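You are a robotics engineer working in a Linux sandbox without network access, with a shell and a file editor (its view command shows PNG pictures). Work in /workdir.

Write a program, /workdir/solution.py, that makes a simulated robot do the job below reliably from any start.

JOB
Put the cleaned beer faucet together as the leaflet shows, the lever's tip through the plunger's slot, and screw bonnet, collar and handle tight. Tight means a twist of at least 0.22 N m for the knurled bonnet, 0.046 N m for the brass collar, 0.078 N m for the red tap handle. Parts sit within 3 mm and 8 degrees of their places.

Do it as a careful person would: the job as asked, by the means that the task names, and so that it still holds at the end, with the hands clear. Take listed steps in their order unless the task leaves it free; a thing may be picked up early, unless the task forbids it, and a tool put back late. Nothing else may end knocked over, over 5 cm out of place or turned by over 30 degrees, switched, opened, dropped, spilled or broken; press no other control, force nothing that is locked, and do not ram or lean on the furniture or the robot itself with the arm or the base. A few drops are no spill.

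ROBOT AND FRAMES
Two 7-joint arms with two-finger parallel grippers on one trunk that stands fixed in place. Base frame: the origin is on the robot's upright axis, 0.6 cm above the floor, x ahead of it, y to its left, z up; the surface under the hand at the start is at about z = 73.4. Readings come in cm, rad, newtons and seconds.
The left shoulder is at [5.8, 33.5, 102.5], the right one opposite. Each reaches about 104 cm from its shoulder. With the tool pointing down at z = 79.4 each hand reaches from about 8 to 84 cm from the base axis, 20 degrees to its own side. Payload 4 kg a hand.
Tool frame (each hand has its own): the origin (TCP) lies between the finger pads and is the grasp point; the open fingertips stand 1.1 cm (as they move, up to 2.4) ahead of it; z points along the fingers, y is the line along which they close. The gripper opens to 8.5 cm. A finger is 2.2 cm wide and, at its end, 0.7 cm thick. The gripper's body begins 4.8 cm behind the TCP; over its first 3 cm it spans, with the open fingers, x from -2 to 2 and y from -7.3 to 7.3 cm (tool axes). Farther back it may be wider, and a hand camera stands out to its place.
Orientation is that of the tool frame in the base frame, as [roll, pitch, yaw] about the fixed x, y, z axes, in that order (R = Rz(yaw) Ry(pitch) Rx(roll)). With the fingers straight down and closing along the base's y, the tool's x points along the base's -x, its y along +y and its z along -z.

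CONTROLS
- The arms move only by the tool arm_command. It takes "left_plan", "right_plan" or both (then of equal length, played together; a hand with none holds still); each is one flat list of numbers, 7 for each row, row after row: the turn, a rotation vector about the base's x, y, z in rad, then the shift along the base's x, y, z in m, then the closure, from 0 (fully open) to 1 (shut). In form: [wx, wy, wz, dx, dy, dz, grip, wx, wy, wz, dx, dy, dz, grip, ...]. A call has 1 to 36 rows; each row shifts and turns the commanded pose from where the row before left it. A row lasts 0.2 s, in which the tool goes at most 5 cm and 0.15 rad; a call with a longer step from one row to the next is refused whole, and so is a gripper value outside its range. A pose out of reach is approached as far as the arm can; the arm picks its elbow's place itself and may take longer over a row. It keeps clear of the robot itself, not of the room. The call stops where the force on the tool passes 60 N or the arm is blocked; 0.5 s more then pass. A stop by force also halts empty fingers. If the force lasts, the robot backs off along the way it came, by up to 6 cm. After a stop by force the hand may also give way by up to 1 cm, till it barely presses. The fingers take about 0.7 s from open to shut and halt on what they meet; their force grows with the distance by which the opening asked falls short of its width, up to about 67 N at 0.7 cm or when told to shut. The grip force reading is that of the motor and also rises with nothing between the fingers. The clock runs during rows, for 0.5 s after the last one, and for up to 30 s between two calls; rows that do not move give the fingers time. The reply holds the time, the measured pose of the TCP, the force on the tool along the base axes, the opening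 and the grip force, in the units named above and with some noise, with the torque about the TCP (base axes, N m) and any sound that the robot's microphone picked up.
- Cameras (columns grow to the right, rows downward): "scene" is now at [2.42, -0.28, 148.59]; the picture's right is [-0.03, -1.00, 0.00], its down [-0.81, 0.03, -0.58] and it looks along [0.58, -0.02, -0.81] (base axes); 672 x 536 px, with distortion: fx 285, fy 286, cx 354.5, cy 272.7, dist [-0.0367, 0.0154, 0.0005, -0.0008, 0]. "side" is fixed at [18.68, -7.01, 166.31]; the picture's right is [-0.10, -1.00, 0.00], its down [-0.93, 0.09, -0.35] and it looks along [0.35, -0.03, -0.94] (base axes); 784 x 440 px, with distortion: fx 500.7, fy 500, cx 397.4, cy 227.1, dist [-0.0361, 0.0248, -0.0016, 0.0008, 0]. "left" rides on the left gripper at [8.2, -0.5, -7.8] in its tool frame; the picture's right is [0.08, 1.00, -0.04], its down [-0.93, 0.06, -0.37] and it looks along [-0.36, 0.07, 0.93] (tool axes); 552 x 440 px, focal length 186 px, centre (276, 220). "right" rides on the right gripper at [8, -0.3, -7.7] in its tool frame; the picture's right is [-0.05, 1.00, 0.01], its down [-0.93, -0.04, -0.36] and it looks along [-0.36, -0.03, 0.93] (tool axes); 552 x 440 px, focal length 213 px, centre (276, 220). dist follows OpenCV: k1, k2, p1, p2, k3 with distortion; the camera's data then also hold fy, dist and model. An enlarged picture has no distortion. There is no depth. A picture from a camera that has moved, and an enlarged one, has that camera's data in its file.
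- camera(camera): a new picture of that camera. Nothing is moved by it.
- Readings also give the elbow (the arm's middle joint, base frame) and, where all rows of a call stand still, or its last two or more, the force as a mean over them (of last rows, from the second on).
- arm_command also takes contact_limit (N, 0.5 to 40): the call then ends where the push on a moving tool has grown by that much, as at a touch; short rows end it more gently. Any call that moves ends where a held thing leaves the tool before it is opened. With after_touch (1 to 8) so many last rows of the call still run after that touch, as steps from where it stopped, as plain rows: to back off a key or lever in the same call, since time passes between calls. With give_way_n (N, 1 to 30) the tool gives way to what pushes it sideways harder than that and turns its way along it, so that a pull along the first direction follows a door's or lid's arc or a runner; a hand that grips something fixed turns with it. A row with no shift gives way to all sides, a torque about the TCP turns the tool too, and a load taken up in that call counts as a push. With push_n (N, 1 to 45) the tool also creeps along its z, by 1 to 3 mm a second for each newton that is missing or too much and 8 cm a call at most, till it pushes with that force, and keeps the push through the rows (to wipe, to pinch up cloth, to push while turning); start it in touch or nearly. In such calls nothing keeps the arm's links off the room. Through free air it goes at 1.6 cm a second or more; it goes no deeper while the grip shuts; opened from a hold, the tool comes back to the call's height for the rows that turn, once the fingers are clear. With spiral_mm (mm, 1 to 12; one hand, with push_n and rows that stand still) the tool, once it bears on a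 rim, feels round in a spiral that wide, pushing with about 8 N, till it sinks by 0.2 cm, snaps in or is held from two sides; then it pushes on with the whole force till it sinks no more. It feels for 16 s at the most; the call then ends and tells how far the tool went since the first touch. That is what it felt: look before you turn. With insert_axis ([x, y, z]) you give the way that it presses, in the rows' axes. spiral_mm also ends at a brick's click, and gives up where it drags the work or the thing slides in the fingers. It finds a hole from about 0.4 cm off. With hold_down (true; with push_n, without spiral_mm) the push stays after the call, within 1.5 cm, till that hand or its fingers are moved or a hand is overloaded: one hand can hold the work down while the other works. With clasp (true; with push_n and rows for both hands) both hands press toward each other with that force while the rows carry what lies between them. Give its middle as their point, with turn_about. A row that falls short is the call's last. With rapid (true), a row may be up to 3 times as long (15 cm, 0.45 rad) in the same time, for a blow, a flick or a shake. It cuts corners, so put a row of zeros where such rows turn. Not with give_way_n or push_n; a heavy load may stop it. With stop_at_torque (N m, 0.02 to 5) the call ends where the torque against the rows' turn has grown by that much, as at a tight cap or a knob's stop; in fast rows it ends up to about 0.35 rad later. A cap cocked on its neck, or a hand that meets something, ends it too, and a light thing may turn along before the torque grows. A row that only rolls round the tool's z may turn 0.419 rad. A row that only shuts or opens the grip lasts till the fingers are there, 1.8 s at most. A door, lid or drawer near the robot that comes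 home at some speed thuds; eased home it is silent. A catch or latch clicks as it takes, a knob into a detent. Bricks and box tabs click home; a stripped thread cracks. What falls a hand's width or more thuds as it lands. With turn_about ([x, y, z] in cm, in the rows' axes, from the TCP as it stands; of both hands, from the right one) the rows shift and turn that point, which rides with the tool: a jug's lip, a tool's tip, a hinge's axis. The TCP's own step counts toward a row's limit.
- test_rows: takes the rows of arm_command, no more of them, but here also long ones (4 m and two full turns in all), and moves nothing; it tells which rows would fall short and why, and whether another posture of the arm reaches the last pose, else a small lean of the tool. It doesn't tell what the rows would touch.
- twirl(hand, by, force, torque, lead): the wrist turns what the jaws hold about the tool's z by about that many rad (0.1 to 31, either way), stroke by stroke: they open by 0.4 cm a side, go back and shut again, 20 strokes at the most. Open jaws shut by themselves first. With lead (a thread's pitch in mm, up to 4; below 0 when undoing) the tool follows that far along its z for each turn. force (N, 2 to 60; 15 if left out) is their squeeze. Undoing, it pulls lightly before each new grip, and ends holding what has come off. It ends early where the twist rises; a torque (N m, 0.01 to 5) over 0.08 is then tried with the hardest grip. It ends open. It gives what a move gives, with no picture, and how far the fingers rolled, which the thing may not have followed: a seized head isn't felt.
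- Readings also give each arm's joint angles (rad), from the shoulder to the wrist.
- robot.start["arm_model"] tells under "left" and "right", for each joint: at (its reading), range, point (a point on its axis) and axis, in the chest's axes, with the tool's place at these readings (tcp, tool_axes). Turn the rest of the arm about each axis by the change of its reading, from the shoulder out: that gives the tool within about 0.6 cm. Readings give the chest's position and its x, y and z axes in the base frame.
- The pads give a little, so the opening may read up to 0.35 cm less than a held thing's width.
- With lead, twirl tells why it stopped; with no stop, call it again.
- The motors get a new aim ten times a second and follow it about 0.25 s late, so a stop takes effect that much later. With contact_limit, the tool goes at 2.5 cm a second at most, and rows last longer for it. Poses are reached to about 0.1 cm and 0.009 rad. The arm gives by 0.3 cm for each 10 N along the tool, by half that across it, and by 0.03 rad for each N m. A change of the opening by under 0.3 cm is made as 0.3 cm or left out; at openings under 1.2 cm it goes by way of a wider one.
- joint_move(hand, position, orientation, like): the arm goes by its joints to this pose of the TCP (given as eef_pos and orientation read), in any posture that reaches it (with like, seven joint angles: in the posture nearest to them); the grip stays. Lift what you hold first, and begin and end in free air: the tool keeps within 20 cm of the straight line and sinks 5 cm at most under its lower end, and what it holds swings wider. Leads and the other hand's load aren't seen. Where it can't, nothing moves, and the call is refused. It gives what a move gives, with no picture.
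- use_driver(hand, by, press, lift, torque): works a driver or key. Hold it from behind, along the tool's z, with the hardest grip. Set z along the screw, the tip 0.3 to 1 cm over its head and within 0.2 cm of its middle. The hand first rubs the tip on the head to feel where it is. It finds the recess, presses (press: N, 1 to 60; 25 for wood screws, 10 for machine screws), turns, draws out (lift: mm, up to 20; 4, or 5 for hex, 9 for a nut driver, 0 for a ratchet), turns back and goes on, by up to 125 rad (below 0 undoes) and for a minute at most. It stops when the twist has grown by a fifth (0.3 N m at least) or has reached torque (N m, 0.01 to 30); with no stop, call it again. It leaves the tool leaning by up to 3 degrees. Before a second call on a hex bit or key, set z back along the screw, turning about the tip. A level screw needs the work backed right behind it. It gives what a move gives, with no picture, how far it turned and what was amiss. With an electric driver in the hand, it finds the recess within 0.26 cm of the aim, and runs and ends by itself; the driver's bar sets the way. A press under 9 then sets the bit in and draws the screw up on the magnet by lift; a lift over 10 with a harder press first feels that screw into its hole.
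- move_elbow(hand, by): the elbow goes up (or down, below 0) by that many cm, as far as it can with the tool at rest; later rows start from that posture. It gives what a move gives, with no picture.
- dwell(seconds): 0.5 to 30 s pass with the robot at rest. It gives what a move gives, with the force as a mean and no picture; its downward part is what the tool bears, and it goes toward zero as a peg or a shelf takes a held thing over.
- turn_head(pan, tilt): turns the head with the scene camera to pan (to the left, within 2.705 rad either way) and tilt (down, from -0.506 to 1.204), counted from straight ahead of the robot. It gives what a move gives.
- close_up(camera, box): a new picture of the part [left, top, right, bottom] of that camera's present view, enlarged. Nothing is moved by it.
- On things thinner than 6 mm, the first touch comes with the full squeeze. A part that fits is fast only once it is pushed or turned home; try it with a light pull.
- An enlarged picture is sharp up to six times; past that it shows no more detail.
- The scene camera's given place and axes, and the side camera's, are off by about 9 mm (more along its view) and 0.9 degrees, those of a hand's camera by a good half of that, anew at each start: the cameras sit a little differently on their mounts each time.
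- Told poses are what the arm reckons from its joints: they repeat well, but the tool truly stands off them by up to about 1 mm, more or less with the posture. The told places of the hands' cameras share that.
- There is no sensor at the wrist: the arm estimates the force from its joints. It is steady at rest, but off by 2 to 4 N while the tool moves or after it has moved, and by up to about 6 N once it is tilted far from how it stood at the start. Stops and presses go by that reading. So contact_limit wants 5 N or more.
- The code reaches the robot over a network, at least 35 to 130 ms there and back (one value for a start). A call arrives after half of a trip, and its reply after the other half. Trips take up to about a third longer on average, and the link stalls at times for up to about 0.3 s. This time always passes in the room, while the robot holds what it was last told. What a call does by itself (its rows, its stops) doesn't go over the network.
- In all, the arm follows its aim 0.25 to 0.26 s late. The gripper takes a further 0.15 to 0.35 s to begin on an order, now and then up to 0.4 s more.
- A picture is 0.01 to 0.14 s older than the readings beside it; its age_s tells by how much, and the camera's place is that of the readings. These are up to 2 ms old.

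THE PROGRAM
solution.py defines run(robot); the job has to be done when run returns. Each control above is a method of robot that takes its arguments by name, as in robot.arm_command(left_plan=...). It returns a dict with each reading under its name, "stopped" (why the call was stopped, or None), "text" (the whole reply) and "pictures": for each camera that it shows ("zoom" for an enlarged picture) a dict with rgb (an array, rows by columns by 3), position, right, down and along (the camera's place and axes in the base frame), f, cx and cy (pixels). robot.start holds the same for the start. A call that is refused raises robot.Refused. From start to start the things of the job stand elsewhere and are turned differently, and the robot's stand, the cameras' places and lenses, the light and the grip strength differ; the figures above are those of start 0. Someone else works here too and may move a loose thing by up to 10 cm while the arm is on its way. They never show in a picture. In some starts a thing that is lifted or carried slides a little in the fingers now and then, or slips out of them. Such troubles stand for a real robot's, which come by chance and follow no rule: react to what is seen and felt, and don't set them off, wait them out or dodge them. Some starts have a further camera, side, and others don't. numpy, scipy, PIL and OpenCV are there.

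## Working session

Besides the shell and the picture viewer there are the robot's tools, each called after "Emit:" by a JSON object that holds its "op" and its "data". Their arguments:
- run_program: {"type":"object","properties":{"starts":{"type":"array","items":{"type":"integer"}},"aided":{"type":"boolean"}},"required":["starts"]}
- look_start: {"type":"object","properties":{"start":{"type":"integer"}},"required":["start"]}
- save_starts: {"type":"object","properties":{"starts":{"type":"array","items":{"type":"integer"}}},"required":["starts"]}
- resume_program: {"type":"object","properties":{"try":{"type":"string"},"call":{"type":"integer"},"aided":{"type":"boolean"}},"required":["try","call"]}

Start 0 reads:
t: 0.0
left_eef_pos: [42.48, 17.68, 107.89]
left_orientation: [-3.14, 0.002, 3.142]
left_force: [0.0, 0.0, 0.0]
left_moment: [0.0, 0.0, 0.0]
left_width: 8.53
left_gripper_force: 0.1
left_joint angles: [-0.351, 0.365, -1.065, 1.499, 0.319, 1.463, 2.421]
left_elbow: [19.31, 38.81, 142.01]
right_eef_pos: [50.55, -20.07, 103.36]
right_orientation: [3.14, -0.002, 3.136]
right_force: [0.0, 0.0, 0.0]
right_moment: [0.0, 0.0, 0.0]
right_width: 8.53
right_gripper_force: 0.0
right_joint angles: [-0.25, 0.524, -0.878, 1.395, 0.396, 1.408, 2.512]
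right_elbow: [25.8, -38.81, 139.19]
chest position: [0.0, -0.0, 102.49]
chest axes: [[1.0, 0.0001, 0.0], [-0.0001, 1.0, 0.0], [0.0, 0.0, 1.0]]
head pan, tilt: [-0.035, 0.948]
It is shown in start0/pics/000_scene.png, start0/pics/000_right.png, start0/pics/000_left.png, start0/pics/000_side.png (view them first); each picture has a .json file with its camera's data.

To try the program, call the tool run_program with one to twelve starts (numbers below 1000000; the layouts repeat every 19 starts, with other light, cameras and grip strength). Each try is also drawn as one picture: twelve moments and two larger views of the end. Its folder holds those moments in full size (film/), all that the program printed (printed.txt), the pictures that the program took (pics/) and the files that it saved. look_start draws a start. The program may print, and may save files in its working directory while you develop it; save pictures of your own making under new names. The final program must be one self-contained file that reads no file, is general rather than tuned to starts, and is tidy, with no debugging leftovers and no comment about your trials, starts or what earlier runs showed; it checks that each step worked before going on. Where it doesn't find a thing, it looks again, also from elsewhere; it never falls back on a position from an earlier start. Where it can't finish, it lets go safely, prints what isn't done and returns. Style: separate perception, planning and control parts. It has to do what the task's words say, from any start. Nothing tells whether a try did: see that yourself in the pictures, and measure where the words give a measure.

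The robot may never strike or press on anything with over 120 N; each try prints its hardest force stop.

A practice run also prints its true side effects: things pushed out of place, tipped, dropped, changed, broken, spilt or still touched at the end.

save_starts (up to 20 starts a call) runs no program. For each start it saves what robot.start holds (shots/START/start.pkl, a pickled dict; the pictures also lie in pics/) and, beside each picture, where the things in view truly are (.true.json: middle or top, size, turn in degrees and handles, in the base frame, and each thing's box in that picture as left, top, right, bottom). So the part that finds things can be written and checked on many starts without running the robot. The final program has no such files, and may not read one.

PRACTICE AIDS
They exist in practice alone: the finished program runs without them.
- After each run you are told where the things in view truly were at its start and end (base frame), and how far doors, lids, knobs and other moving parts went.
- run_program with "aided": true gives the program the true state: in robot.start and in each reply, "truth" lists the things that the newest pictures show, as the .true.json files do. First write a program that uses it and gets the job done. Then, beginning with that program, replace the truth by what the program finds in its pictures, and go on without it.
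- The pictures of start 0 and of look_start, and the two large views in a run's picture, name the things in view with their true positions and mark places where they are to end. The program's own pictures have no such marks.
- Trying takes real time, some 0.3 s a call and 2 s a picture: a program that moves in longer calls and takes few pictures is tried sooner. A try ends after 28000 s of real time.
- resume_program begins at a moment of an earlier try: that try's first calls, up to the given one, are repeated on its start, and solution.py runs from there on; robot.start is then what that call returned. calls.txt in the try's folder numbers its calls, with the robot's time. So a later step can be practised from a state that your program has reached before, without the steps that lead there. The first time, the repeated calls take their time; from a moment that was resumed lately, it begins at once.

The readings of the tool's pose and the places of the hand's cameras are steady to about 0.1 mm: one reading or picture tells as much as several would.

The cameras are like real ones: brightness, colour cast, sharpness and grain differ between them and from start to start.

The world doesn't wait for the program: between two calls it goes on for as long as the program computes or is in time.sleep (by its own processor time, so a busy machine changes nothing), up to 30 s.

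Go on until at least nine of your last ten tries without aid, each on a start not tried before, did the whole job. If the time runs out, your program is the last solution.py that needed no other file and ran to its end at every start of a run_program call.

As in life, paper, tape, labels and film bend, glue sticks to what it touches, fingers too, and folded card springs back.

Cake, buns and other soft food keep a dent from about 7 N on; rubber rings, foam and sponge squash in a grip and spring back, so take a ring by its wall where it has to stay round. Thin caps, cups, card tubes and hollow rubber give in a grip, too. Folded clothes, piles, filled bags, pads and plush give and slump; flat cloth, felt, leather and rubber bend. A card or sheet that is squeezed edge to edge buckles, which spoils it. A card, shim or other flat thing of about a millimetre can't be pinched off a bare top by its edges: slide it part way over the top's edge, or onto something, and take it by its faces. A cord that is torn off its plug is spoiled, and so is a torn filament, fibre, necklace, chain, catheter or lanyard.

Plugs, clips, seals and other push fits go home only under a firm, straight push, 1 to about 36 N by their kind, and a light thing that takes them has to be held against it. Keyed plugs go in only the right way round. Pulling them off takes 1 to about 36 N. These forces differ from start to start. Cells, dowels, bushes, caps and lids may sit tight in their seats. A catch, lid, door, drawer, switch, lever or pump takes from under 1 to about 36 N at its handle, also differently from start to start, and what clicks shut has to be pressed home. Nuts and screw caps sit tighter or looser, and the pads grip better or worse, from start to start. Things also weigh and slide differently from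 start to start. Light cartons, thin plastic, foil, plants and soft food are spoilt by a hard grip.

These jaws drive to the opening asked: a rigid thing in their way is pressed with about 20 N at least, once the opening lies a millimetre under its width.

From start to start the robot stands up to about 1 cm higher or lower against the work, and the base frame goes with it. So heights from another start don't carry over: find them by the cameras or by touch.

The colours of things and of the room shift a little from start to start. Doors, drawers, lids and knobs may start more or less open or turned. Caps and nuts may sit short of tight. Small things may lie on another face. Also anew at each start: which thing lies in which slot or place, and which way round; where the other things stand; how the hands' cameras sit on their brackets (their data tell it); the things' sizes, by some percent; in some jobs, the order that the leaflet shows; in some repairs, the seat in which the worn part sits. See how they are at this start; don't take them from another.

```bash
cd /workdir; ls -laR . | head -50; cat start0/pics/*.json; nproc; free -g; python3 -c "import cv2,scipy,numpy;print(cv2.__version__,scipy.__version__,numpy.__version__)"; pip list 2>/dev/null
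```

```text
.:
total 16
drwxr-xr-x  4 agent agent 4096 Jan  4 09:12 .
drwxr-xr-x 22 root  root  4096 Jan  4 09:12 ..
drwxr-xr-x  2 agent agent 4096 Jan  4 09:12 pics
drwxr-xr-x  3 agent agent 4096 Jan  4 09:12 start0

./pics:
total 8
drwxr-xr-x 2 agent agent 4096 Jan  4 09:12 .
drwxr-xr-x 4 agent agent 4096 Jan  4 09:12 ..

./start0:
total 12
drwxr-xr-x 3 agent agent 4096 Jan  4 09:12 .
drwxr-xr-x 4 agent agent 4096 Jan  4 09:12 ..
drwxr-xr-x 2 agent agent 4096 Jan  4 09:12 pics

./start0/pics:
total 1816
drwxr-xr-x 2 agent agent   4096 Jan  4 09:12 .
drwxr-xr-x 3 agent agent   4096 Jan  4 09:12 ..
-rw-r--r-- 1 agent agent    194 Jan  1  1970 000_left.json
-rw-r--r-- 1 agent agent 404207 Jan  1  1970 000_left.png
-rw-r--r-- 1 agent agent    198 Jan  1  1970 000_right.json
-rw-r--r-- 1 agent agent 355022 Jan  1  1970 000_right.png
-rw-r--r-- 1 agent agent    274 Jan  1  1970 000_scene.json
-rw-r--r-- 1 agent agent 592829 Jan  1  1970 000_scene.png
-rw-r--r-- 1 agent agent    274 Jan  1  1970 000_side.json
-rw-r--r-- 1 agent agent 476790 Jan  1  1970 000_side.png
{"position": [34.23, 17.15, 115.71], "right": [-0.0815, 0.996, 0.0383], "down": [0.9284, 0.062, 0.3663], "along": [0.3624, 0.0654, -0.9297], "f": 186.1, "cx": 276.0, "cy": 220.0, "age_s": 0.032}{"position": [42.62, -20.41, 111.13], "right": [0.0539, 0.9985, -0.013], "down": [0.9333, -0.0457, 0.3562], "along": [0.3551, -0.0314, -0.9343], "f": 213.4, "cx": 276.0, "cy": 220.0, "age_s": 0.029}{"position": [2.42, -0.28, 148.59], "right": [-0.0347, -0.9994, 0.0], "down": [-0.8116, 0.0282, -0.5835], "along": [0.5831, -0.0202, -0.8121], "f": 285.0, "cx": 354.5, "cy": 272.7, "fy": 286.0, "dist": [-0.0367, 0.0154, 0.0005, -0.0008, 0], "model": "radial", "age_s": 0.05}{"position": [18.68, -7.01, 166.31], "right": [-0.0989,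 -0.9951, 0.0], "down": [-0.9315, 0.0926, -0.3517], "along": [0.35, -0.0348, -0.9361], "f": 500.7, "cx": 397.4, "cy": 227.1, "fy": 500.0, "dist": [-0.0361, 0.0248, -0.0016, 0.0008, 0], "model": "radial", "age_s": 0.111}2
               total        used        free      shared  buff/cache   available
Mem:               3           0           3           0           0           3
Swap:              0           0           0
4.12.0 1.16.1 2.3.5
```

View /workdir/start0/pics/000_scene.png

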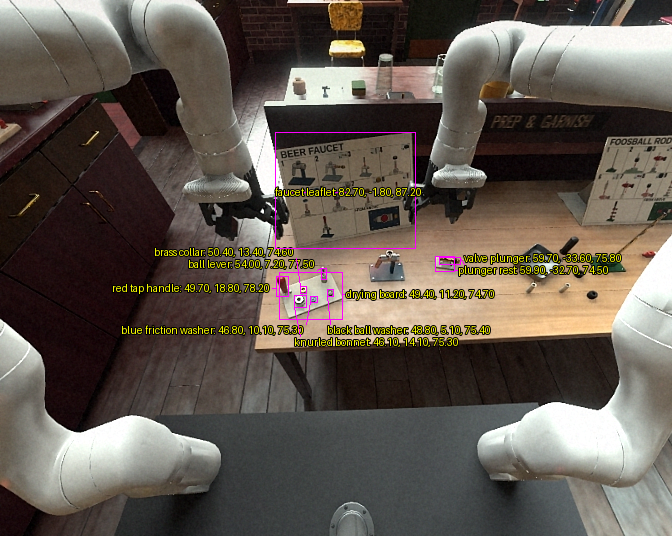

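View /workdir/start0/pics/000_right.png

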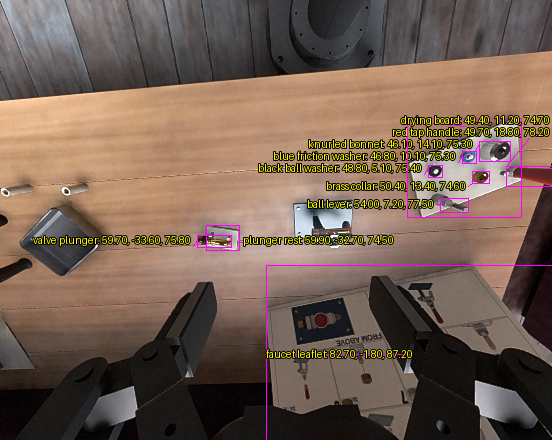

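View /workdir/start0/pics/000_left.png

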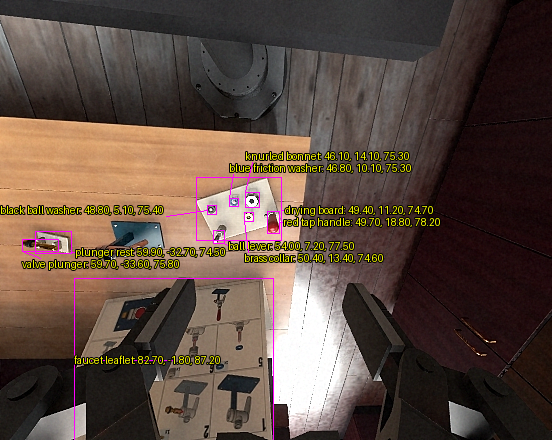

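View /workdir/start0/pics/000_side.png

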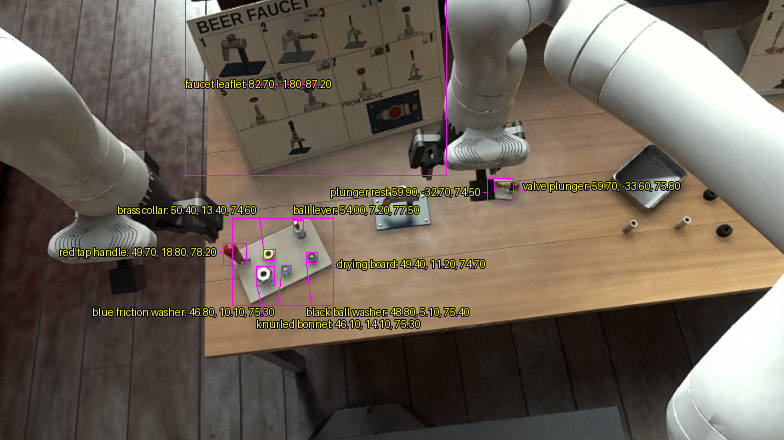

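Emit:
{"op": "save_starts", "data": {"starts": [0,1,2,3,4,5,6,7,8,9,10,11,12,13,14,15,16,17,18,19]}}

```text
shots/0: start.pkl, pics/000_scene.true.json, pics/000_right.true.json, pics/000_left.true.json, pics/000_side.true.json
shots/1: start.pkl, pics/000_scene.true.json, pics/000_right.true.json, pics/000_left.true.json, pics/000_side.true.json
shots/2: start.pkl, pics/000_scene.true.json, pics/000_right.true.json, pics/000_left.true.json, pics/000_side.true.json
shots/3: start.pkl, pics/000_scene.true.json, pics/000_right.true.json, pics/000_left.true.json, pics/000_side.true.json
shots/4: start.pkl, pics/000_scene.true.json, pics/000_right.true.json, pics/000_left.true.json, pics/000_side.true.json
shots/5: start.pkl, pics/000_scene.true.json, pics/000_right.true.json, pics/000_left.true.json, pics/000_side.true.json
shots/6: start.pkl, pics/000_scene.true.json, pics/000_right.true.json, pics/000_left.true.json, pics/000_side.true.json
shots/7: start.pkl, pics/000_scene.true.json, pics/000_right.true.json, pics/000_left.true.json, pics/000_side.true.json
shots/8: start.pkl, pics/000_scene.true.json, pics/000_right.true.json, pics/000_left.true.json, pics/000_side.true.json
shots/9: start.pkl, pics/000_scene.true.json, pics/000_right.true.json, pics/000_left.true.json, pics/000_side.true.json
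shots/10: start.pkl, pics/000_scene.true.json, pics/000_right.true.json, pics/000_left.true.json, pics/000_side.true.json
shots/11: start.pkl, pics/000_scene.true.json, pics/000_right.true.json, pics/000_left.true.json, pics/000_side.true.json
shots/12: start.pkl, pics/000_scene.true.json, pics/000_right.true.json, pics/000_left.true.json, pics/000_side.true.json
shots/13: start.pkl, pics/000_scene.true.json, pics/000_right.true.json, pics/000_left.true.json, pics/000_side.true.json
shots/14: start.pkl, pics/000_scene.true.json, pics/000_right.true.json, pics/000_left.true.json, pics/000_side.true.json
shots/15: start.pkl, pics/000_scene.true.json, pics/000_right.true.json, pics/000_left.true.json, pics/000_side.true.json
shots/16: start.pkl, pics/000_scene.true.json, pics/000_right.true.json, pics/000_left.true.json, pics/000_side.true.json
shots/17: start.pkl, pics/000_scene.true.json, pics/000_right.true.json, pics/000_left.true.json, pics/000_side.true.json
shots/18: start.pkl, pics/000_scene.true.json, pics/000_right.true.json, pics/000_left.true.json, pics/000_side.true.json
shots/19: start.pkl, pics/000_scene.true.json, pics/000_right.true.json, pics/000_left.true.json, pics/000_side.true.json
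```

Emit:
{"op": "look_start", "data": {"start": 1}}

```text
t: 0.0
left_eef_pos: [47.79, 25.87, 101.36]
left_orientation: [-3.142, 0.0, 3.142]
left_force: [0.0, 0.0, 0.0]
left_moment: [0.0, 0.0, 0.0]
left_width: 8.51
left_gripper_force: 0.0
left_joint angles: [-0.62, 0.688, -1.398, 1.573, 0.681, 1.459, 2.325]
left_elbow: [26.81, 49.12, 135.39]
right_eef_pos: [43.53, -14.76, 110.0]
right_orientation: [3.142, 0.0, -3.141]
right_force: [0.0, 0.0, 0.0]
right_moment: [0.0, 0.0, 0.0]
right_width: 8.51
right_gripper_force: 0.1
right_joint angles: [-0.068, 0.332, -0.749, 1.377, 0.223, 1.52, 2.477]
right_elbow: [19.21, -34.6, 142.4]
chest position: [0.0, 0.0, 102.46]
chest axes: [[1.0, -0.0005, 0.0], [0.0005, 1.0, 0.0], [0.0, 0.0, 1.0]]
head pan, tilt: [0.164, 0.958]
pictures: runs/002_start1/pics/000_scene.png, runs/002_start1/pics/000_right.png, runs/002_start1/pics/000_left.png, runs/002_start1/pics/000_side.png
```

```bash
cd /workdir; python3 -c "
import json,pickle
for c in ['scene','right']:
    d=json.load(open(f'shots/0/pics/000_{c}.true.json'))
    print(json.dumps(d,indent=0).replace('\n',' '))
s=pickle.load(open('shots/0/start.pkl','rb'))
for k,v in s.items():
    if k=='pictures':
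        for c,p in v.items(): print(c,{a:(b if a!='rgb' else b.shape) for a,b in p.items()})
    else: print(k,repr(v))
"
```

```text
{ "time_s": 0.0, "things": [ { "name": "valve plunger", "centre": [ 59.7, -33.6, 75.8 ], "size": [ 6.3, 1.9, 1.9 ], "yaw": -103.0, "tilt": 0, "foot_top_z": [ 74.8, 76.7 ], "box": [ 439, 257, 460, 264 ] }, { "name": "ball lever", "centre": [ 54.0, 7.2, 77.5 ], "size": [ 1.4, 1.4, 6.4 ], "yaw": -69.0, "tilt": 0, "foot_top_z": [ 74.3, 80.7 ], "box": [ 321, 268, 326, 279 ] }, { "name": "black ball washer", "centre": [ 48.8, 5.1, 75.4 ], "size": [ 1.8, 1.9, 0.5 ], "yaw": -57.0, "tilt": 0, "foot_top_z": [ 75.1, 75.6 ], "box": [ 327, 289, 333, 296 ] }, { "name": "blue friction washer", "centre": [ 46.8, 10.1, 75.3 ], "size": [ 1.8, 1.9, 0.3 ], "yaw": -65.0, "tilt": 0, "foot_top_z": [ 75.1, 75.4 ], "box": [ 310, 296, 317, 302 ] }, { "name": "knurled bonnet", "centre": [ 46.1, 14.1, 75.3 ], "size": [ 2.9, 3.0, 2.2 ], "yaw": -115.0, "tilt": 0, "foot_top_z": [ 74.1, 76.4 ], "box": [ 294, 295, 306, 307 ] }, { "name": "brass collar", "centre": [ 50.4, 13.4, 74.6 ], "size": [ 1.8, 1.9, 1.0 ], "yaw": 43.0, "tilt": 0, "foot_top_z": [ 74.1, 75.1 ], "box": [ 300, 286, 306, 293 ] }, { "name": "red tap handle", "centre": [ 49.7, 18.8, 78.2 ], "size": [ 2.5, 2.5, 8.0 ], "yaw": 97.0, "tilt": 0, "foot_top_z": [ 74.1, 82.2 ], "box": [ 276, 276, 288, 296 ] }, { "name": "plunger rest", "centre": [ 59.9, -32.7, 74.5 ], "size": [ 6.4, 4.4, 2.3 ], "yaw": -103.0, "tilt": 0, "foot_top_z": [ 73.3, 75.6 ], "box": [ 435, 256, 454, 271 ] }, { "name": "drying board", "centre": [ 49.4, 11.2, 74.7 ], "size": [ 16.9, 10.9, 2.7 ], "yaw": -69.0, "tilt": 0, "foot_top_z": [ 73.3, 76.0 ], "box": [ 279, 272, 342, 319 ] }, { "name": "faucet leaflet", "centre": [ 82.7, -1.8, 87.2 ], "size":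 [ 43.7, 20.0, 27.6 ], "yaw": -78.0, "tilt": 0, "foot_top_z": [ 73.3, 101.0 ], "box": [ 275, 132, 415, 248 ] } ] }
{ "time_s": 0.0, "things": [ { "name": "valve plunger", "centre": [ 59.7, -33.6, 75.8 ], "size": [ 6.3, 1.9, 1.9 ], "yaw": -103.0, "tilt": 0, "foot_top_z": [ 74.8, 76.7 ], "box": [ 197, 235, 231, 247 ] }, { "name": "ball lever", "centre": [ 54.0, 7.2, 77.5 ], "size": [ 1.4, 1.4, 6.4 ], "yaw": -69.0, "tilt": 0, "foot_top_z": [ 74.3, 80.7 ], "box": [ 440, 198, 468, 212 ] }, { "name": "black ball washer", "centre": [ 48.8, 5.1, 75.4 ], "size": [ 1.8, 1.9, 0.5 ], "yaw": -57.0, "tilt": 0, "foot_top_z": [ 75.1, 75.6 ], "box": [ 428, 165, 442, 177 ] }, { "name": "blue friction washer", "centre": [ 46.8, 10.1, 75.3 ], "size": [ 1.8, 1.9, 0.3 ], "yaw": -65.0, "tilt": 0, "foot_top_z": [ 75.1, 75.4 ], "box": [ 462, 151, 476, 163 ] }, { "name": "knurled bonnet", "centre": [ 46.1, 14.1, 75.3 ], "size": [ 2.9, 3.0, 2.2 ], "yaw": -115.0, "tilt": 0, "foot_top_z": [ 74.1, 76.4 ], "box": [ 479, 141, 510, 161 ] }, { "name": "brass collar", "centre": [ 50.4, 13.4, 74.6 ], "size": [ 1.8, 1.9, 1.0 ], "yaw": 43.0, "tilt": 0, "foot_top_z": [ 74.1, 75.1 ], "box": [ 472, 171, 489, 183 ] }, { "name": "red tap handle", "centre": [ 49.7, 18.8, 78.2 ], "size": [ 2.5, 2.5, 8.0 ], "yaw": 97.0, "tilt": 0, "foot_top_z": [ 74.1, 82.2 ], "box": [ 506, 166, 552, 186 ] }, { "name": "plunger rest", "centre": [ 59.9, -32.7, 74.5 ], "size": [ 6.4, 4.4, 2.3 ], "yaw": -103.0, "tilt": 0, "foot_top_z": [ 73.3, 75.6 ], "box": [ 206, 225, 239, 250 ] }, { "name": "drying board", "centre": [ 49.4, 11.2, 74.7 ], "size": [ 16.9, 10.9, 2.7 ], "yaw": -69.0, "tilt": 0, "foot_top_z": [ 73.3, 76.0 ], "box": [ 407, 118, 521, 217 ] }, { "name": "faucet leaflet", "centre": [ 82.7, -1.8, 87.2 ], "size": [ 43.7, 20.0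, 27.6 ], "yaw": -78.0, "tilt": 0, "foot_top_z": [ 73.3, 101.0 ], "box": [ 266, 265, 552, 440 ] } ] }
stopped None
text 't: 0.0\nleft_eef_pos: [42.48, 17.68, 107.89]\nleft_orientation: [-3.14, 0.002, 3.142]\nleft_force: [0.0, 0.0, 0.0]\nleft_moment: [0.0, 0.0, 0.0]\nleft_width: 8.53\nleft_gripper_force: 0.1\nleft_joint angles: [-0.351, 0.365, -1.065, 1.499, 0.319, 1.463, 2.421]\nleft_elbow: [19.31, 38.81, 142.01]\nright_eef_pos: [50.55, -20.07, 103.36]\nright_orientation: [3.14, -0.002, 3.136]\nright_force: [0.0, 0.0, 0.0]\nright_moment: [0.0, 0.0, 0.0]\nright_width: 8.53\nright_gripper_force: 0.0\nright_joint angles: [-0.25, 0.524, -0.878, 1.395, 0.396, 1.408, 2.512]\nright_elbow: [25.8, -38.81, 139.19]\nchest position: [0.0, -0.0, 102.49]\nchest axes: [[1.0, 0.0001, 0.0], [-0.0001, 1.0, 0.0], [0.0, 0.0, 1.0]]\nhead pan, tilt: [-0.035, 0.948]'
t 0.0
left_eef_pos [42.48, 17.68, 107.89]
left_orientation [-3.14, 0.002, 3.142]
left_force [0.0, 0.0, 0.0]
left_moment [0.0, 0.0, 0.0]
left_width 8.53
left_gripper_force 0.1
left_joint angles [-0.351, 0.365, -1.065, 1.499, 0.319, 1.463, 2.421]
left_elbow [19.31, 38.81, 142.01]
right_eef_pos [50.55, -20.07, 103.36]
right_orientation [3.14, -0.002, 3.136]
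right_force [0.0, 0.0, 0.0]
right_moment [0.0, 0.0, 0.0]
right_width 8.53
right_gripper_force 0.0
right_joint angles [-0.25, 0.524, -0.878, 1.395, 0.396, 1.408, 2.512]
right_elbow [25.8, -38.81, 139.19]
chest position [0.0, -0.0, 102.49]
chest axes [[1.0, 0.0001, 0.0], [-0.0001, 1.0, 0.0], [0.0, 0.0, 1.0]]
head pan, tilt [-0.035, 0.948]
scene {'position': array([  2.42,  -0.28, 148.59]), 'right': array([-0.0347, -0.9994,  0.    ]), 'down': array([-0.8116,  0.0282, -0.5835]), 'along': array([ 0.5831, -0.0202, -0.8121]), 'f': 285.0, 'cx': 354.5, 'cy': 272.7, 'fy': 286.0, 'dist': array([-0.0367,  0.0154,  0.0005, -0.0008,  0.    ]), 'model': 'radial', 'age_s': 0.05, 'rgb': (536, 672, 3)}
right {'position': array([ 42.62, -20.41, 111.13]), 'right': array([ 0.0539,  0.9985, -0.013 ]), 'down': array([ 0.9333, -0.0457,  0.3562]), 'along': array([ 0.3551, -0.0314, -0.9343]), 'f': 213.4, 'cx': 276.0, 'cy': 220.0, 'age_s': 0.029, 'rgb': (440, 552, 3)}
left {'position': array([ 34.23,  17.15, 115.71]), 'right': array([-0.0815,  0.996 ,  0.0383]), 'down': array([0.9284, 0.062 , 0.3663]), 'along': array([ 0.3624,  0.0654, -0.9297]), 'f': 186.1, 'cx': 276.0, 'cy': 220.0, 'age_s': 0.032, 'rgb': (440, 552, 3)}
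side {'position': array([ 18.68,  -7.01, 166.31]), 'right': array([-0.0989, -0.9951,  0.    ]), 'down': array([-0.9315,  0.0926, -0.3517]), 'along': array([ 0.35  , -0.0348, -0.9361]), 'f': 500.7, 'cx': 397.4, 'cy': 227.1, 'fy': 500.0, 'dist': array([-0.0361,  0.0248, -0.0016,  0.0008,  0.    ]), 'model': 'radial', 'age_s': 0.111, 'rgb': (440, 784, 3)}
arm_model {'left': {'at': [-0.35081, 0.36565, -1.06483, 1.49924, 0.31992, 1.46293, 2.4213], 'range': [[-3.05433, 3.05433], [-2.19911, 2.19911], [-3.05433, 3.05433], [0.03491, 2.53073], [-3.05433, 3.05433], [-2.04204, 2.04204], [-3.05433, 3.05433]], 'point': [[6.0, 33.0, -12.84], [5.82, 33.5, 0.0], [12.66, 36.69, 19.65], [19.34, 38.8, 39.49], [34.54, 24.67, 37.48], [42.45, 17.72, 36.36], [42.46, 17.69, 19.61]], 'axis': [[0.0, 0.0, -1.0], [-0.3436, 0.9391, 0.0], [0.3357, 0.1228, 0.9339], [0.6006, 0.7358, -0.3127], [0.7477, -0.6555, -0.1061], [0.6592, 0.752, 0.0], [0.0013, -0.001, -1.0]], 'slides': [False, False, False, False, False, False, False], 'tcp': [42.48, 17.67, 5.41], 'tool_axes': [[-1.0, -0.0005, -0.0013], [-0.0005, 1.0, -0.001], [0.0013, -0.001, -1.0]]}, 'right': {'at': [-0.24958, 0.52342, -0.87738, 1.39365, 0.39689, 1.40813, 2.51135], 'range': [[-3.05433, 3.05433], [-2.19911, 2.19911], [-3.05433, 3.05433], [0.03491, 2.53073], [-3.05433, 3.05433], [-2.04204, 2.04204], [-3.05433, 3.05433]], 'point': [[6.0, -33.0, -12.84], [5.87, -33.52, 0.0], [15.9, -36.74, 18.22], [25.78, -38.83, 36.69], [42.15, -26.3, 33.56], [50.62, -20.17, 31.84], [50.58, -20.12, 15.1]], 'axis': [[0.0, 0.0, 1.0], [0.247, 0.969, 0.0], [-0.4844, 0.1235, -0.8661], [-0.4876, 0.7839, 0.3844], [-0.8004, -0.5772, 0.1619], [-0.5845, 0.8114, 0.0032], [0.0019, -0.0026, 1.0]], 'slides': [False, False, False, False, False, False, False], 'tcp': [50.55, -20.08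, 0.89], 'tool_axes': [[-1.0, 0.0061, 0.0019], [0.0061, 1.0, 0.0026], [-0.0019, 0.0026, -1.0]]}}
```

View /workdir/runs/002_start1/pics/000_scene.png

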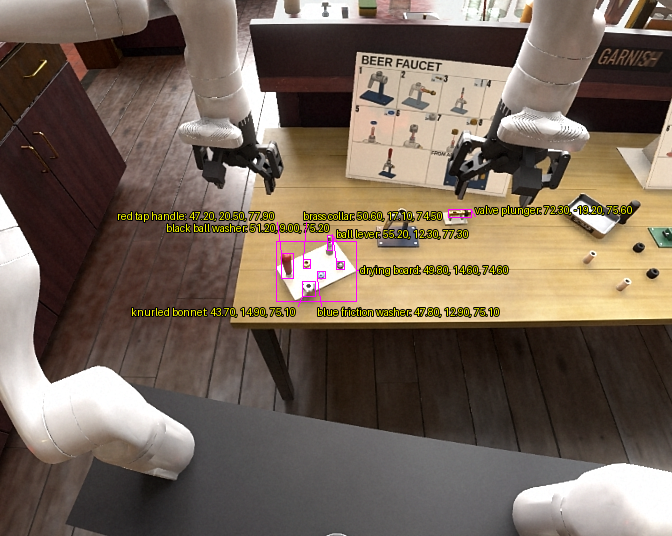

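```bash
cd /workdir; python3 -c "
import json,pickle,glob
import numpy as np
from PIL import Image
for s in range(20):
    th={}
    for f in glob.glob(f'shots/{s}/pics/*.true.json'):
        for t in json.load(open(f))['things']: th[t['name']]=t
    st=pickle.load(open(f'shots/{s}/start.pkl','rb'))
    print('START',s,list(st['pictures']),st['left_eef_pos'],st['right_eef_pos'],st['head pan, tilt'],[round(p['f']) for p in st['pictures'].values()])
    for n,t in sorted(th.items()):
        print('   %-22s'%n,t['centre'],t['size'],t['yaw'],t['tilt'],t['foot_top_z'],{k:v for k,v in t.items() if k not in ('name','centre','size','yaw','tilt','foot_top_z','box')} or '')
" > layouts.txt; head -66 layouts.txt; grep START layouts.txt; grep plunger layouts.txt | grep valve;  grep board layouts.txt
cat > solution.py <<'EOF'
import numpy as np
def run(robot):
    for box in ([270,125,420,250],[270,130,350,195],[340,130,420,195],[275,185,355,250],[340,175,420,240],[355,235,425,291],[425,245,470,281],[270,260,350,324]):
        r=robot.close_up(camera='scene',box=box)
        print(r['text'][:300], {k:(v if k!='rgb' else v.shape) for k,v in r['pictures']['zoom'].items()})
    r=robot.close_up(camera='side',box=[180,0,450,180])
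    r=robot.close_up(camera='right',box=[280,190,372,263])
    r=robot.close_up(camera='right',box=[175,200,267,273])
    print(r)
EOF
```

```text
START 0 ['scene', 'right', 'left', 'side'] [42.48, 17.68, 107.89] [50.55, -20.07, 103.36] [-0.035, 0.948] [285, 213, 186, 501]
   ball lever             [54.0, 7.2, 77.5] [1.4, 1.4, 6.4] -69.0 0 [74.3, 80.7] 
   black ball washer      [48.8, 5.1, 75.4] [1.8, 1.9, 0.5] -57.0 0 [75.1, 75.6] 
   blue friction washer   [46.8, 10.1, 75.3] [1.8, 1.9, 0.3] -65.0 0 [75.1, 75.4] 
   brass collar           [50.4, 13.4, 74.6] [1.8, 1.9, 1.0] 43.0 0 [74.1, 75.1] 
   drying board           [49.4, 11.2, 74.7] [16.9, 10.9, 2.7] -69.0 0 [73.3, 76.0] 
   faucet leaflet         [82.7, -1.8, 87.2] [43.7, 20.0, 27.6] -78.0 0 [73.3, 101.0] 
   knurled bonnet         [46.1, 14.1, 75.3] [2.9, 3.0, 2.2] -115.0 0 [74.1, 76.4] 
   plunger rest           [59.9, -32.7, 74.5] [6.4, 4.4, 2.3] -103.0 0 [73.3, 75.6] 
   red tap handle         [49.7, 18.8, 78.2] [2.5, 2.5, 8.0] 97.0 0 [74.1, 82.2] 
   valve plunger          [59.7, -33.6, 75.8] [6.3, 1.9, 1.9] -103.0 0 [74.8, 76.7] 
START 1 ['scene', 'right', 'left', 'side'] [47.79, 25.87, 101.36] [43.53, -14.76, 110.0] [0.164, 0.958] [380, 186, 202, 599]
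   ball lever             [55.2, 12.3, 77.3] [1.4, 1.4, 6.1] -50.0 0 [74.2, 80.3] 
   black ball washer      [51.2, 9.0, 75.2] [1.7, 1.8, 0.5] 130.0 0 [75.0, 75.5] 
   blue friction washer   [47.8, 12.9, 75.1] [1.7, 1.8, 0.3] 140.0 0 [75.0, 75.3] 
   brass collar           [50.6, 17.1, 74.5] [1.7, 1.8, 1.0] 21.0 0 [74.1, 75.0] 
   drying board           [49.8, 14.6, 74.6] [16.2, 10.5, 2.6] -50.0 0 [73.3, 75.9] 
   knurled bonnet         [43.7, 14.9, 75.1] [2.8, 2.9, 2.1] 48.0 0 [74.1, 76.2] 
   red tap handle         [47.2, 20.5, 77.9] [2.4, 2.4, 7.7] -162.0 0 [74.1, 81.8] 
   valve plunger          [72.3, -19.2, 75.6] [6.0, 1.8, 1.8] -75.0 0 [74.7, 76.5] 
START 2 ['scene', 'right', 'left', 'side'] [47.63, 26.16, 105.54] [44.07, -13.06, 111.21] [0.091, 0.757] [327, 190, 218, 470]
   ball lever             [50.7, 13.4, 78.0] [1.4, 1.4, 6.4] -95.0 0 [74.8, 81.2] 
   black ball washer      [45.1, 13.8, 75.8] [1.8, 1.9, 0.5] -106.0 0 [75.6, 76.1] 
   blue friction washer   [45.6, 19.2, 75.7] [1.8, 1.9, 0.3] 88.0 0 [75.6, 75.9] 
   brass collar           [51.0, 20.9, 75.1] [1.8, 1.9, 1.0] 56.0 0 [74.6, 75.6] 
   drying board           [48.4, 19.1, 75.1] [17.0, 11.0, 2.7] -95.0 0 [73.8, 76.5] 
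   knurled bonnet         [45.2, 23.9, 75.7] [3.0, 3.0, 2.2] -85.0 0 [74.6, 76.8] 
   plunger rest           [60.5, -27.9, 74.9] [6.4, 4.4, 2.3] -56.0 0 [73.8, 76.1] 
   red tap handle         [50.4, 26.6, 78.6] [2.5, 2.5, 8.1] -62.0 0 [74.6, 82.6] 
   valve plunger          [61.0, -28.7, 76.2] [6.3, 1.9, 1.9] -56.0 0 [75.3, 77.2] 
START 3 ['scene', 'right', 'left', 'side'] [37.56, 2.28, 110.92] [48.5, -49.07, 105.9] [-0.349, 0.88] [370, 211, 214, 579]
   ball lever             [58.6, -14.3, 77.7] [1.5, 1.5, 6.5] -136.0 0 [74.5, 80.9] 
   black ball washer      [54.5, -10.2, 75.5] [1.8, 1.9, 0.5] -150.0 0 [75.3, 75.8] 
   blue friction washer   [58.7, -6.5, 75.4] [1.8, 1.9, 0.3] -129.0 0 [75.3, 75.6] 
   brass collar           [62.5, -8.4, 74.8] [1.8, 1.9, 1.0] 60.0 0 [74.3, 75.3] 
   drying board           [60.6, -8.4, 74.8] [17.2, 11.1, 2.7] -136.0 0 [73.5, 76.2] 
   knurled bonnet         [63.8, -2.9, 75.4] [3.0, 3.1, 2.3] -160.0 0 [74.3, 76.5] 
   plunger rest           [61.4, -44.7, 74.6] [6.5, 4.4, 2.3] -107.0 0 [73.5, 75.8] 
   red tap handle         [66.6, -6.6, 78.4] [2.5, 2.5, 8.2] 49.0 0 [74.3, 82.4] 
   scrap tray             [57.6, -73.5, 74.9] [12.2, 9.8, 2.8] -95.0 0 [73.5, 76.2] 
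   valve plunger          [61.1, -45.7, 75.9] [6.4, 1.9, 1.9] -107.0 0 [75.0, 76.9] 
   white spacer           [35.3, -69.1, 75.1] [1.4, 1.5, 3.3] -83.0 0 [73.5, 76.8] 
START 4 ['scene', 'right', 'left', 'side'] [46.48, 28.12, 103.15] [42.4, -17.8, 110.38] [-0.115, 0.644] [337, 206, 188, 617]
   ball lever             [70.4, 10.3, 79.1] [1.5, 1.5, 6.8] -99.0 0 [75.7, 82.5] 
   black ball washer      [64.4, 11.3, 76.8] [1.9, 2.0, 0.5] 113.0 0 [76.5, 77.1] 
   blue friction washer   [65.4, 16.9, 76.7] [1.9, 2.0, 0.3] 84.0 0 [76.5, 76.9] 
   brass collar           [71.5, 14.3, 76.0] [1.9, 2.0, 1.1] -95.0 0 [75.5, 76.5] 
   drying board           [68.3, 16.6, 76.1] [18.1, 11.7, 2.9] -99.0 0 [74.6, 77.5] 
   knurled bonnet         [64.9, 23.1, 76.7] [3.2, 3.2, 2.4] -153.0 0 [75.5, 77.8] 
   plunger rest           [69.4, -22.9, 75.8] [6.8, 4.7, 2.4] -65.0 0 [74.6, 77.1] 
   red tap handle         [71.9, 23.6, 79.8] [2.7, 2.7, 8.6] 175.0 0 [75.5, 84.1] 
   valve plunger          [69.9, -23.8, 77.2] [6.7, 2.0, 2.0] -65.0 0 [76.2, 78.2] 
   white spacer           [51.3, -44.8, 76.4] [1.3, 1.4, 3.5] -83.0 0 [74.6, 78.1] 
START 5 ['scene', 'right', 'left', 'side'] [44.91, 9.88, 106.01] [42.23, -18.19, 110.62] [-0.173, 1.005] [409, 180, 216, 593]
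   ball lever             [73.4, 2.5, 77.9] [1.4, 1.4, 6.1] -46.0 0 [74.8, 80.9] 
   black ball washer      [69.6, -1.3, 75.8] [1.7, 1.8, 0.5] -25.0 0 [75.6, 76.0] 
   blue friction washer   [66.0, 2.5, 75.7] [1.7, 1.8, 0.3] -36.0 0 [75.6, 75.9] 
   brass collar           [69.9, 5.4, 75.1] [1.7, 1.8, 1.0] -23.0 0 [74.6, 75.6] 
   drying board           [67.8, 4.4, 75.1] [16.3, 10.6, 2.6] -46.0 0 [73.8, 76.4] 
   knurled bonnet         [63.7, 5.5, 75.7] [2.8, 2.9, 2.1] -121.0 0 [74.6, 76.7] 
   plunger rest           [61.4, -36.1, 74.9] [6.1, 4.2, 2.2] -93.0 0 [73.8, 76.0] 
   red tap handle         [66.7, 8.9, 78.5] [2.4, 2.4, 7.8] -97.0 0 [74.6, 82.4] 
   valve plunger          [61.4, -37.0, 76.2] [6.1, 1.8, 1.8] -93.0 0 [75.3, 77.1] 
START 6 ['scene', 'right', 'left', 'side'] [50.37, 20.39, 103.61] [43.55, -14.77, 110.88] [-0.087, 0.916] [333, 196, 192, 438]
   ball lever             [55.9, 2.8, 79.2] [1.5, 1.5, 6.7] -71.0 0 [75.8, 82.6] 
   black ball washer      [48.5, 6.5, 76.9] [1.9, 2.0, 0.5] -96.0 0 [76.6, 77.2] 
START 0 ['scene', 'right', 'left', 'side'] [42.48, 17.68, 107.89] [50.55, -20.07, 103.36] [-0.035, 0.948] [285, 213, 186, 501]
START 1 ['scene', 'right', 'left', 'side'] [47.79, 25.87, 101.36] [43.53, -14.76, 110.0] [0.164, 0.958] [380, 186, 202, 599]
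START 2 ['scene', 'right', 'left', 'side'] [47.63, 26.16, 105.54] [44.07, -13.06, 111.21] [0.091, 0.757] [327, 190, 218, 470]
START 3 ['scene', 'right', 'left', 'side'] [37.56, 2.28, 110.92] [48.5, -49.07, 105.9] [-0.349, 0.88] [370, 211, 214, 579]
START 4 ['scene', 'right', 'left', 'side'] [46.48, 28.12, 103.15] [42.4, -17.8, 110.38] [-0.115, 0.644] [337, 206, 188, 617]
START 5 ['scene', 'right', 'left', 'side'] [44.91, 9.88, 106.01] [42.23, -18.19, 110.62] [-0.173, 1.005] [409, 180, 216, 593]
START 6 ['scene', 'right', 'left', 'side'] [50.37, 20.39, 103.61] [43.55, -14.77, 110.88] [-0.087, 0.916] [333, 196, 192, 438]
START 7 ['scene', 'right', 'left', 'side'] [46.69, 27.83, 109.61] [50.05, -21.21, 103.05] [-0.23, 1.077] [335, 176, 207, 507]
START 8 ['scene', 'right', 'left', 'side'] [49.46, 47.86, 107.69] [37.47, -3.27, 108.17] [0.18, 0.85] [358, 216, 176, 576]
START 9 ['scene', 'right', 'left', 'side'] [46.12, 28.65, 103.01] [52.92, -12.38, 102.74] [0.222, 1.052] [334, 197, 178, 448]
START 10 ['scene', 'right', 'left', 'side'] [51.31, 36.0, 102.68] [44.71, -10.71, 112.59] [0.209, 0.74] [337, 213, 197, 464]
START 11 ['scene', 'right', 'left', 'side'] [42.39, 17.91, 112.73] [51.42, -17.58, 103.8] [-0.127, 0.82] [340, 208, 190, 464]
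START 12 ['scene', 'right', 'left', 'side'] [49.22, 23.03, 103.82] [51.63, -16.84, 103.94] [0.016, 0.887] [315, 185, 221, 577]
START 13 ['scene', 'right', 'left', 'side'] [43.71, 32.33, 107.19] [37.08, -6.41, 112.77] [-0.059, 0.991] [273, 183, 202, 432]
START 14 ['scene', 'right', 'left', 'side'] [44.7, 11.09, 106.15] [46.35, -28.34, 105.05] [-0.386, 1.016] [356, 205, 177, 478]
START 15 ['scene', 'right', 'left', 'side'] [43.93, 13.55, 111.32] [40.15, -22.46, 110.08] [-0.075, 0.794] [326, 218, 198, 421]
START 16 ['scene', 'right', 'left', 'side'] [45.11, 8.93, 104.85] [44.26, -31.53, 108.82] [-0.112, 0.843] [302, 209, 177, 599]
START 17 ['scene', 'right', 'left', 'side'] [44.81, 30.77, 105.68] [43.96, -13.31, 105.53] [-0.009, 0.963] [301, 209, 211, 402]
START 18 ['scene', 'right', 'left', 'side'] [47.67, 40.75, 106.47] [45.1, -8.94, 111.56] [0.23, 0.901] [278, 196, 196, 483]
START 19 ['scene', 'right', 'left', 'side'] [49.04, 23.45, 102.72] [48.27, -25.12, 106.61] [-0.182, 0.962] [356, 192, 201, 516]
   valve plunger          [59.7, -33.6, 75.8] [6.3, 1.9, 1.9] -103.0 0 [74.8, 76.7] 
   valve plunger          [72.3, -19.2, 75.6] [6.0, 1.8, 1.8] -75.0 0 [74.7, 76.5] 
   valve plunger          [61.0, -28.7, 76.2] [6.3, 1.9, 1.9] -56.0 0 [75.3, 77.2] 
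   valve plunger          [61.1, -45.7, 75.9] [6.4, 1.9, 1.9] -107.0 0 [75.0, 76.9] 
   valve plunger          [69.9, -23.8, 77.2] [6.7, 2.0, 2.0] -65.0 0 [76.2, 78.2] 
   valve plunger          [61.4, -37.0, 76.2] [6.1, 1.8, 1.8] -93.0 0 [75.3, 77.1] 
   valve plunger          [59.6, -27.4, 77.3] [6.6, 2.0, 2.0] -59.0 0 [76.3, 78.3] 
   valve plunger          [50.1, -25.9, 77.2] [5.9, 1.8, 1.8] -94.0 0 [76.4, 78.1] 
   valve plunger          [78.0, -14.0, 76.3] [6.6, 2.0, 2.0] -100.0 0 [75.4, 77.3] 
   valve plunger          [53.3, -16.4, 77.0] [6.7, 2.0, 2.0] -44.0 0 [76.0, 78.0] 
   valve plunger          [55.8, -19.6, 76.4] [5.9, 1.8, 1.8] -103.0 0 [75.5, 77.3] 
   valve plunger          [55.9, -30.3, 76.9] [6.8, 2.0, 2.0] -109.0 0 [75.9, 78.0] 
   valve plunger          [57.9, -26.4, 76.1] [6.0, 1.8, 1.8] -80.0 0 [75.2, 77.0] 
   valve plunger          [59.0, -24.1, 76.1] [6.6, 2.0, 2.0] -54.0 0 [75.1, 77.1] 
   valve plunger          [53.5, -37.8, 76.2] [6.5, 2.0, 2.0] -108.0 0 [75.3, 77.2] 
   valve plunger          [56.1, -39.7, 77.1] [6.3, 1.9, 1.9] -98.0 0 [76.2, 78.1] 
   valve plunger          [63.1, -37.9, 76.9] [6.2, 1.9, 1.9] -98.0 0 [76.0, 77.8] 
   valve plunger          [61.0, -25.2, 76.6] [6.3, 1.9, 1.9] -75.0 0 [75.6, 77.6] 
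   valve plunger          [69.0, -15.9, 75.5] [6.1, 1.9, 1.9] -40.0 0 [74.5, 76.4] 
   valve plunger          [59.7, -33.6, 75.8] [6.3, 1.9, 1.9] -103.0 0 [74.8, 76.7] 
   drying board           [49.4, 11.2, 74.7] [16.9, 10.9, 2.7] -69.0 0 [73.3, 76.0] 
   drying board           [49.8, 14.6, 74.6] [16.2, 10.5, 2.6] -50.0 0 [73.3, 75.9] 
   drying board           [48.4, 19.1, 75.1] [17.0, 11.0, 2.7] -95.0 0 [73.8, 76.5] 
   drying board           [60.6, -8.4, 74.8] [17.2, 11.1, 2.7] -136.0 0 [73.5, 76.2] 
   drying board           [68.3, 16.6, 76.1] [18.1, 11.7, 2.9] -99.0 0 [74.6, 77.5] 
   drying board           [67.8, 4.4, 75.1] [16.3, 10.6, 2.6] -46.0 0 [73.8, 76.4] 
   drying board           [51.3, 7.3, 76.2] [17.9, 11.6, 2.8] -71.0 0 [74.7, 77.6] 
   drying board           [57.9, 15.2, 76.2] [15.9, 10.3, 2.5] -75.0 0 [75.0, 77.5] 
   drying board           [56.7, 33.6, 75.2] [17.8, 11.5, 2.8] -81.0 0 [73.8, 76.6] 
   drying board           [58.1, 21.5, 75.9] [18.0, 11.6, 2.9] -124.0 0 [74.4, 77.3] 
   drying board           [56.7, 27.2, 75.4] [15.8, 10.2, 2.5] -79.0 0 [74.1, 76.6] 
   drying board           [70.1, 11.0, 75.8] [18.3, 11.8, 2.9] -73.0 0 [74.3, 77.2] 
   drying board           [63.7, 12.7, 75.0] [16.1, 10.4, 2.6] -111.0 0 [73.8, 76.3] 
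   drying board           [42.6, 19.5, 75.0] [17.7, 11.4, 2.8] -122.0 0 [73.6, 76.4] 
   drying board           [50.6, 1.4, 75.1] [17.6, 11.4, 2.8] -133.0 0 [73.7, 76.5] 
   drying board           [54.3, 4.3, 76.0] [16.9, 10.9, 2.7] -89.0 0 [74.7, 77.4] 
   drying board           [68.8, 2.5, 75.8] [16.8, 10.8, 2.7] -71.0 0 [74.5, 77.2] 
   drying board           [49.3, 19.8, 75.5] [17.1, 11.1, 2.7] -58.0 0 [74.1, 76.8] 
   drying board           [48.9, 28.5, 74.4] [16.6, 10.7, 2.6] -63.0 0 [73.1, 75.7] 
   drying board           [49.4, 11.2, 74.7] [16.9, 10.9, 2.7] -69.0 0 [73.3, 76.0] 
```

Emit:
{"op": "run_program", "data": {"starts": [0], "aided": true}}

```text
start 0: the program ran to its end; ended at 1 s after 11 calls; force stops 0; side effects: none; picture: runs/003_start0/film.png
truly, at the start (base frame, cm): valve plunger middle [59.7, -33.6, 75.8], turned -103.0 degrees; ball lever middle [54.0, 7.2, 77.5], turned -69.0 degrees; black ball washer middle [48.8, 5.1, 75.4], turned -57.0 degrees; blue friction washer middle [46.8, 10.1, 75.3], turned -65.0 degrees; knurled bonnet middle [46.1, 14.1, 75.3], turned -115.0 degrees; brass collar middle [50.4, 13.4, 74.6], turned 43.0 degrees; red tap handle middle [49.7, 18.8, 78.2], turned 97.0 degrees; plunger rest middle [59.9, -32.7, 74.5], turned -103.0 degrees; drying board middle [49.4, 11.2, 74.7], turned -69.0 degrees; faucet leaflet middle [82.7, -1.8, 87.2], turned -78.0 degrees
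truly, at the end (base frame, cm): valve plunger middle [59.7, -33.6, 75.8], turned -103.0 degrees; ball lever middle [54.0, 7.2, 77.5], turned -69.0 degrees; black ball washer middle [48.8, 5.1, 75.4], turned -57.0 degrees; blue friction washer middle [46.8, 10.1, 75.3], turned -65.0 degrees; knurled bonnet middle [46.1, 14.1, 75.3], turned -115.0 degrees; brass collar middle [50.4, 13.4, 74.6], turned 43.0 degrees; red tap handle middle [49.7, 18.8, 78.2], turned 97.0 degrees; plunger rest middle [59.9, -32.7, 74.5], turned -103.0 degrees; drying board middle [49.4, 11.2, 74.7], turned -69.0 degrees; faucet leaflet middle [82.7, -1.8, 87.2], turned -78.0 degrees
 [54.0, 7.2, 77.5], 'size': [1.4, 1.4, 6.4], 'yaw': -69.0, 'tilt': 0, 'foot_top_z': [74.3, 80.7]}, {'name': 'black ball washer', 'centre': [48.8, 5.1, 75.4], 'size': [1.8, 1.9, 0.5], 'yaw': -57.0, 'tilt': 0, 'foot_top_z': [75.1, 75.6]}, {'name': 'blue friction washer', 'centre': [46.8, 10.1, 75.3], 'size': [1.8, 1.9, 0.3], 'yaw': -65.0, 'tilt': 0, 'foot_top_z': [75.1, 75.4]}, {'name': 'knurled bonnet', 'centre': [46.1, 14.1, 75.3], 'size': [2.9, 3.0, 2.2], 'yaw': -115.0, 'tilt': 0, 'foot_top_z': [74.1, 76.4]}, {'name': 'brass collar', 'centre': [50.4, 13.4, 74.6], 'size': [1.8, 1.9, 1.0], 'yaw': 43.0, 'tilt': 0, 'foot_top_z': [74.1, 75.1]}, {'name': 'red tap handle', 'centre': [49.7, 18.8, 78.2], 'size': [2.5, 2.5, 8.0], 'yaw': 97.0, 'tilt': 0, 'foot_top_z': [74.1, 82.2]}, {'name': 'plunger rest', 'centre': [59.9, -32.7, 74.5], 'size': [6.4, 4.4, 2.3], 'yaw': -103.0, 'tilt': 0, 'foot_top_z': [73.3, 75.6]}, {'name': 'drying board', 'centre': [49.4, 11.2, 74.7], 'size': [16.9, 10.9, 2.7], 'yaw': -69.0, 'tilt': 0, 'foot_top_z': [73.3, 76.0]}, {'name': 'faucet leaflet', 'centre': [82.7, -1.8, 87.2], 'size': [43.7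, 20.0, 27.6], 'yaw': -78.0, 'tilt': 0, 'foot_top_z': [73.3, 101.0]}], 'pictures': {'zoom': {'position': array([ 42.61, -20.41, 111.13]), 'right': array([ 0.054 ,  0.9985, -0.013 ]), 'down': array([ 0.9332, -0.0458,  0.3564]), 'along': array([ 0.3552, -0.0314, -0.9343]), 'f': 1280.4, 'cx': 606.0, 'cy': 121.0, 'age_s': 0.044, 'rgb': array([[[225, 175, 122],
        [218, 169, 117],
        [216, 167, 116],
        ...,
        [212, 173, 141],
        [212, 174, 142],
        [213, 176, 142]],

       [[218, 170, 118],
        [218, 169, 118],
        [220, 170, 119],
        ...,
        [211, 174, 139],
        [212, 175, 141],
        [211, 175, 140]],

       [[216, 168, 116],
        [217, 168, 117],
        [217, 168, 116],
        ...,
        [212, 176, 140],
        [213, 177, 142],
        [212, 176, 142]],

       ...,

       [[192, 159, 128],
        [193, 161, 130],
        [192, 158, 129],
        ...,
        [193, 166, 140],
        [194, 168, 143],
        [193, 166, 142]],

       [[191, 157, 128],
        [192, 159, 129],
        [192, 160, 129],
        ...,
        [195, 168, 143],
        [195, 168, 143],
        [194, 166, 141]],

       [[193, 157, 128],
        [193, 160, 129],
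        [191, 159, 128],
        ...,
        [192, 165, 140],
        [195, 169, 143],
        [196, 166, 142]]], shape=(440, 552, 3), dtype=uint8)}}}
```

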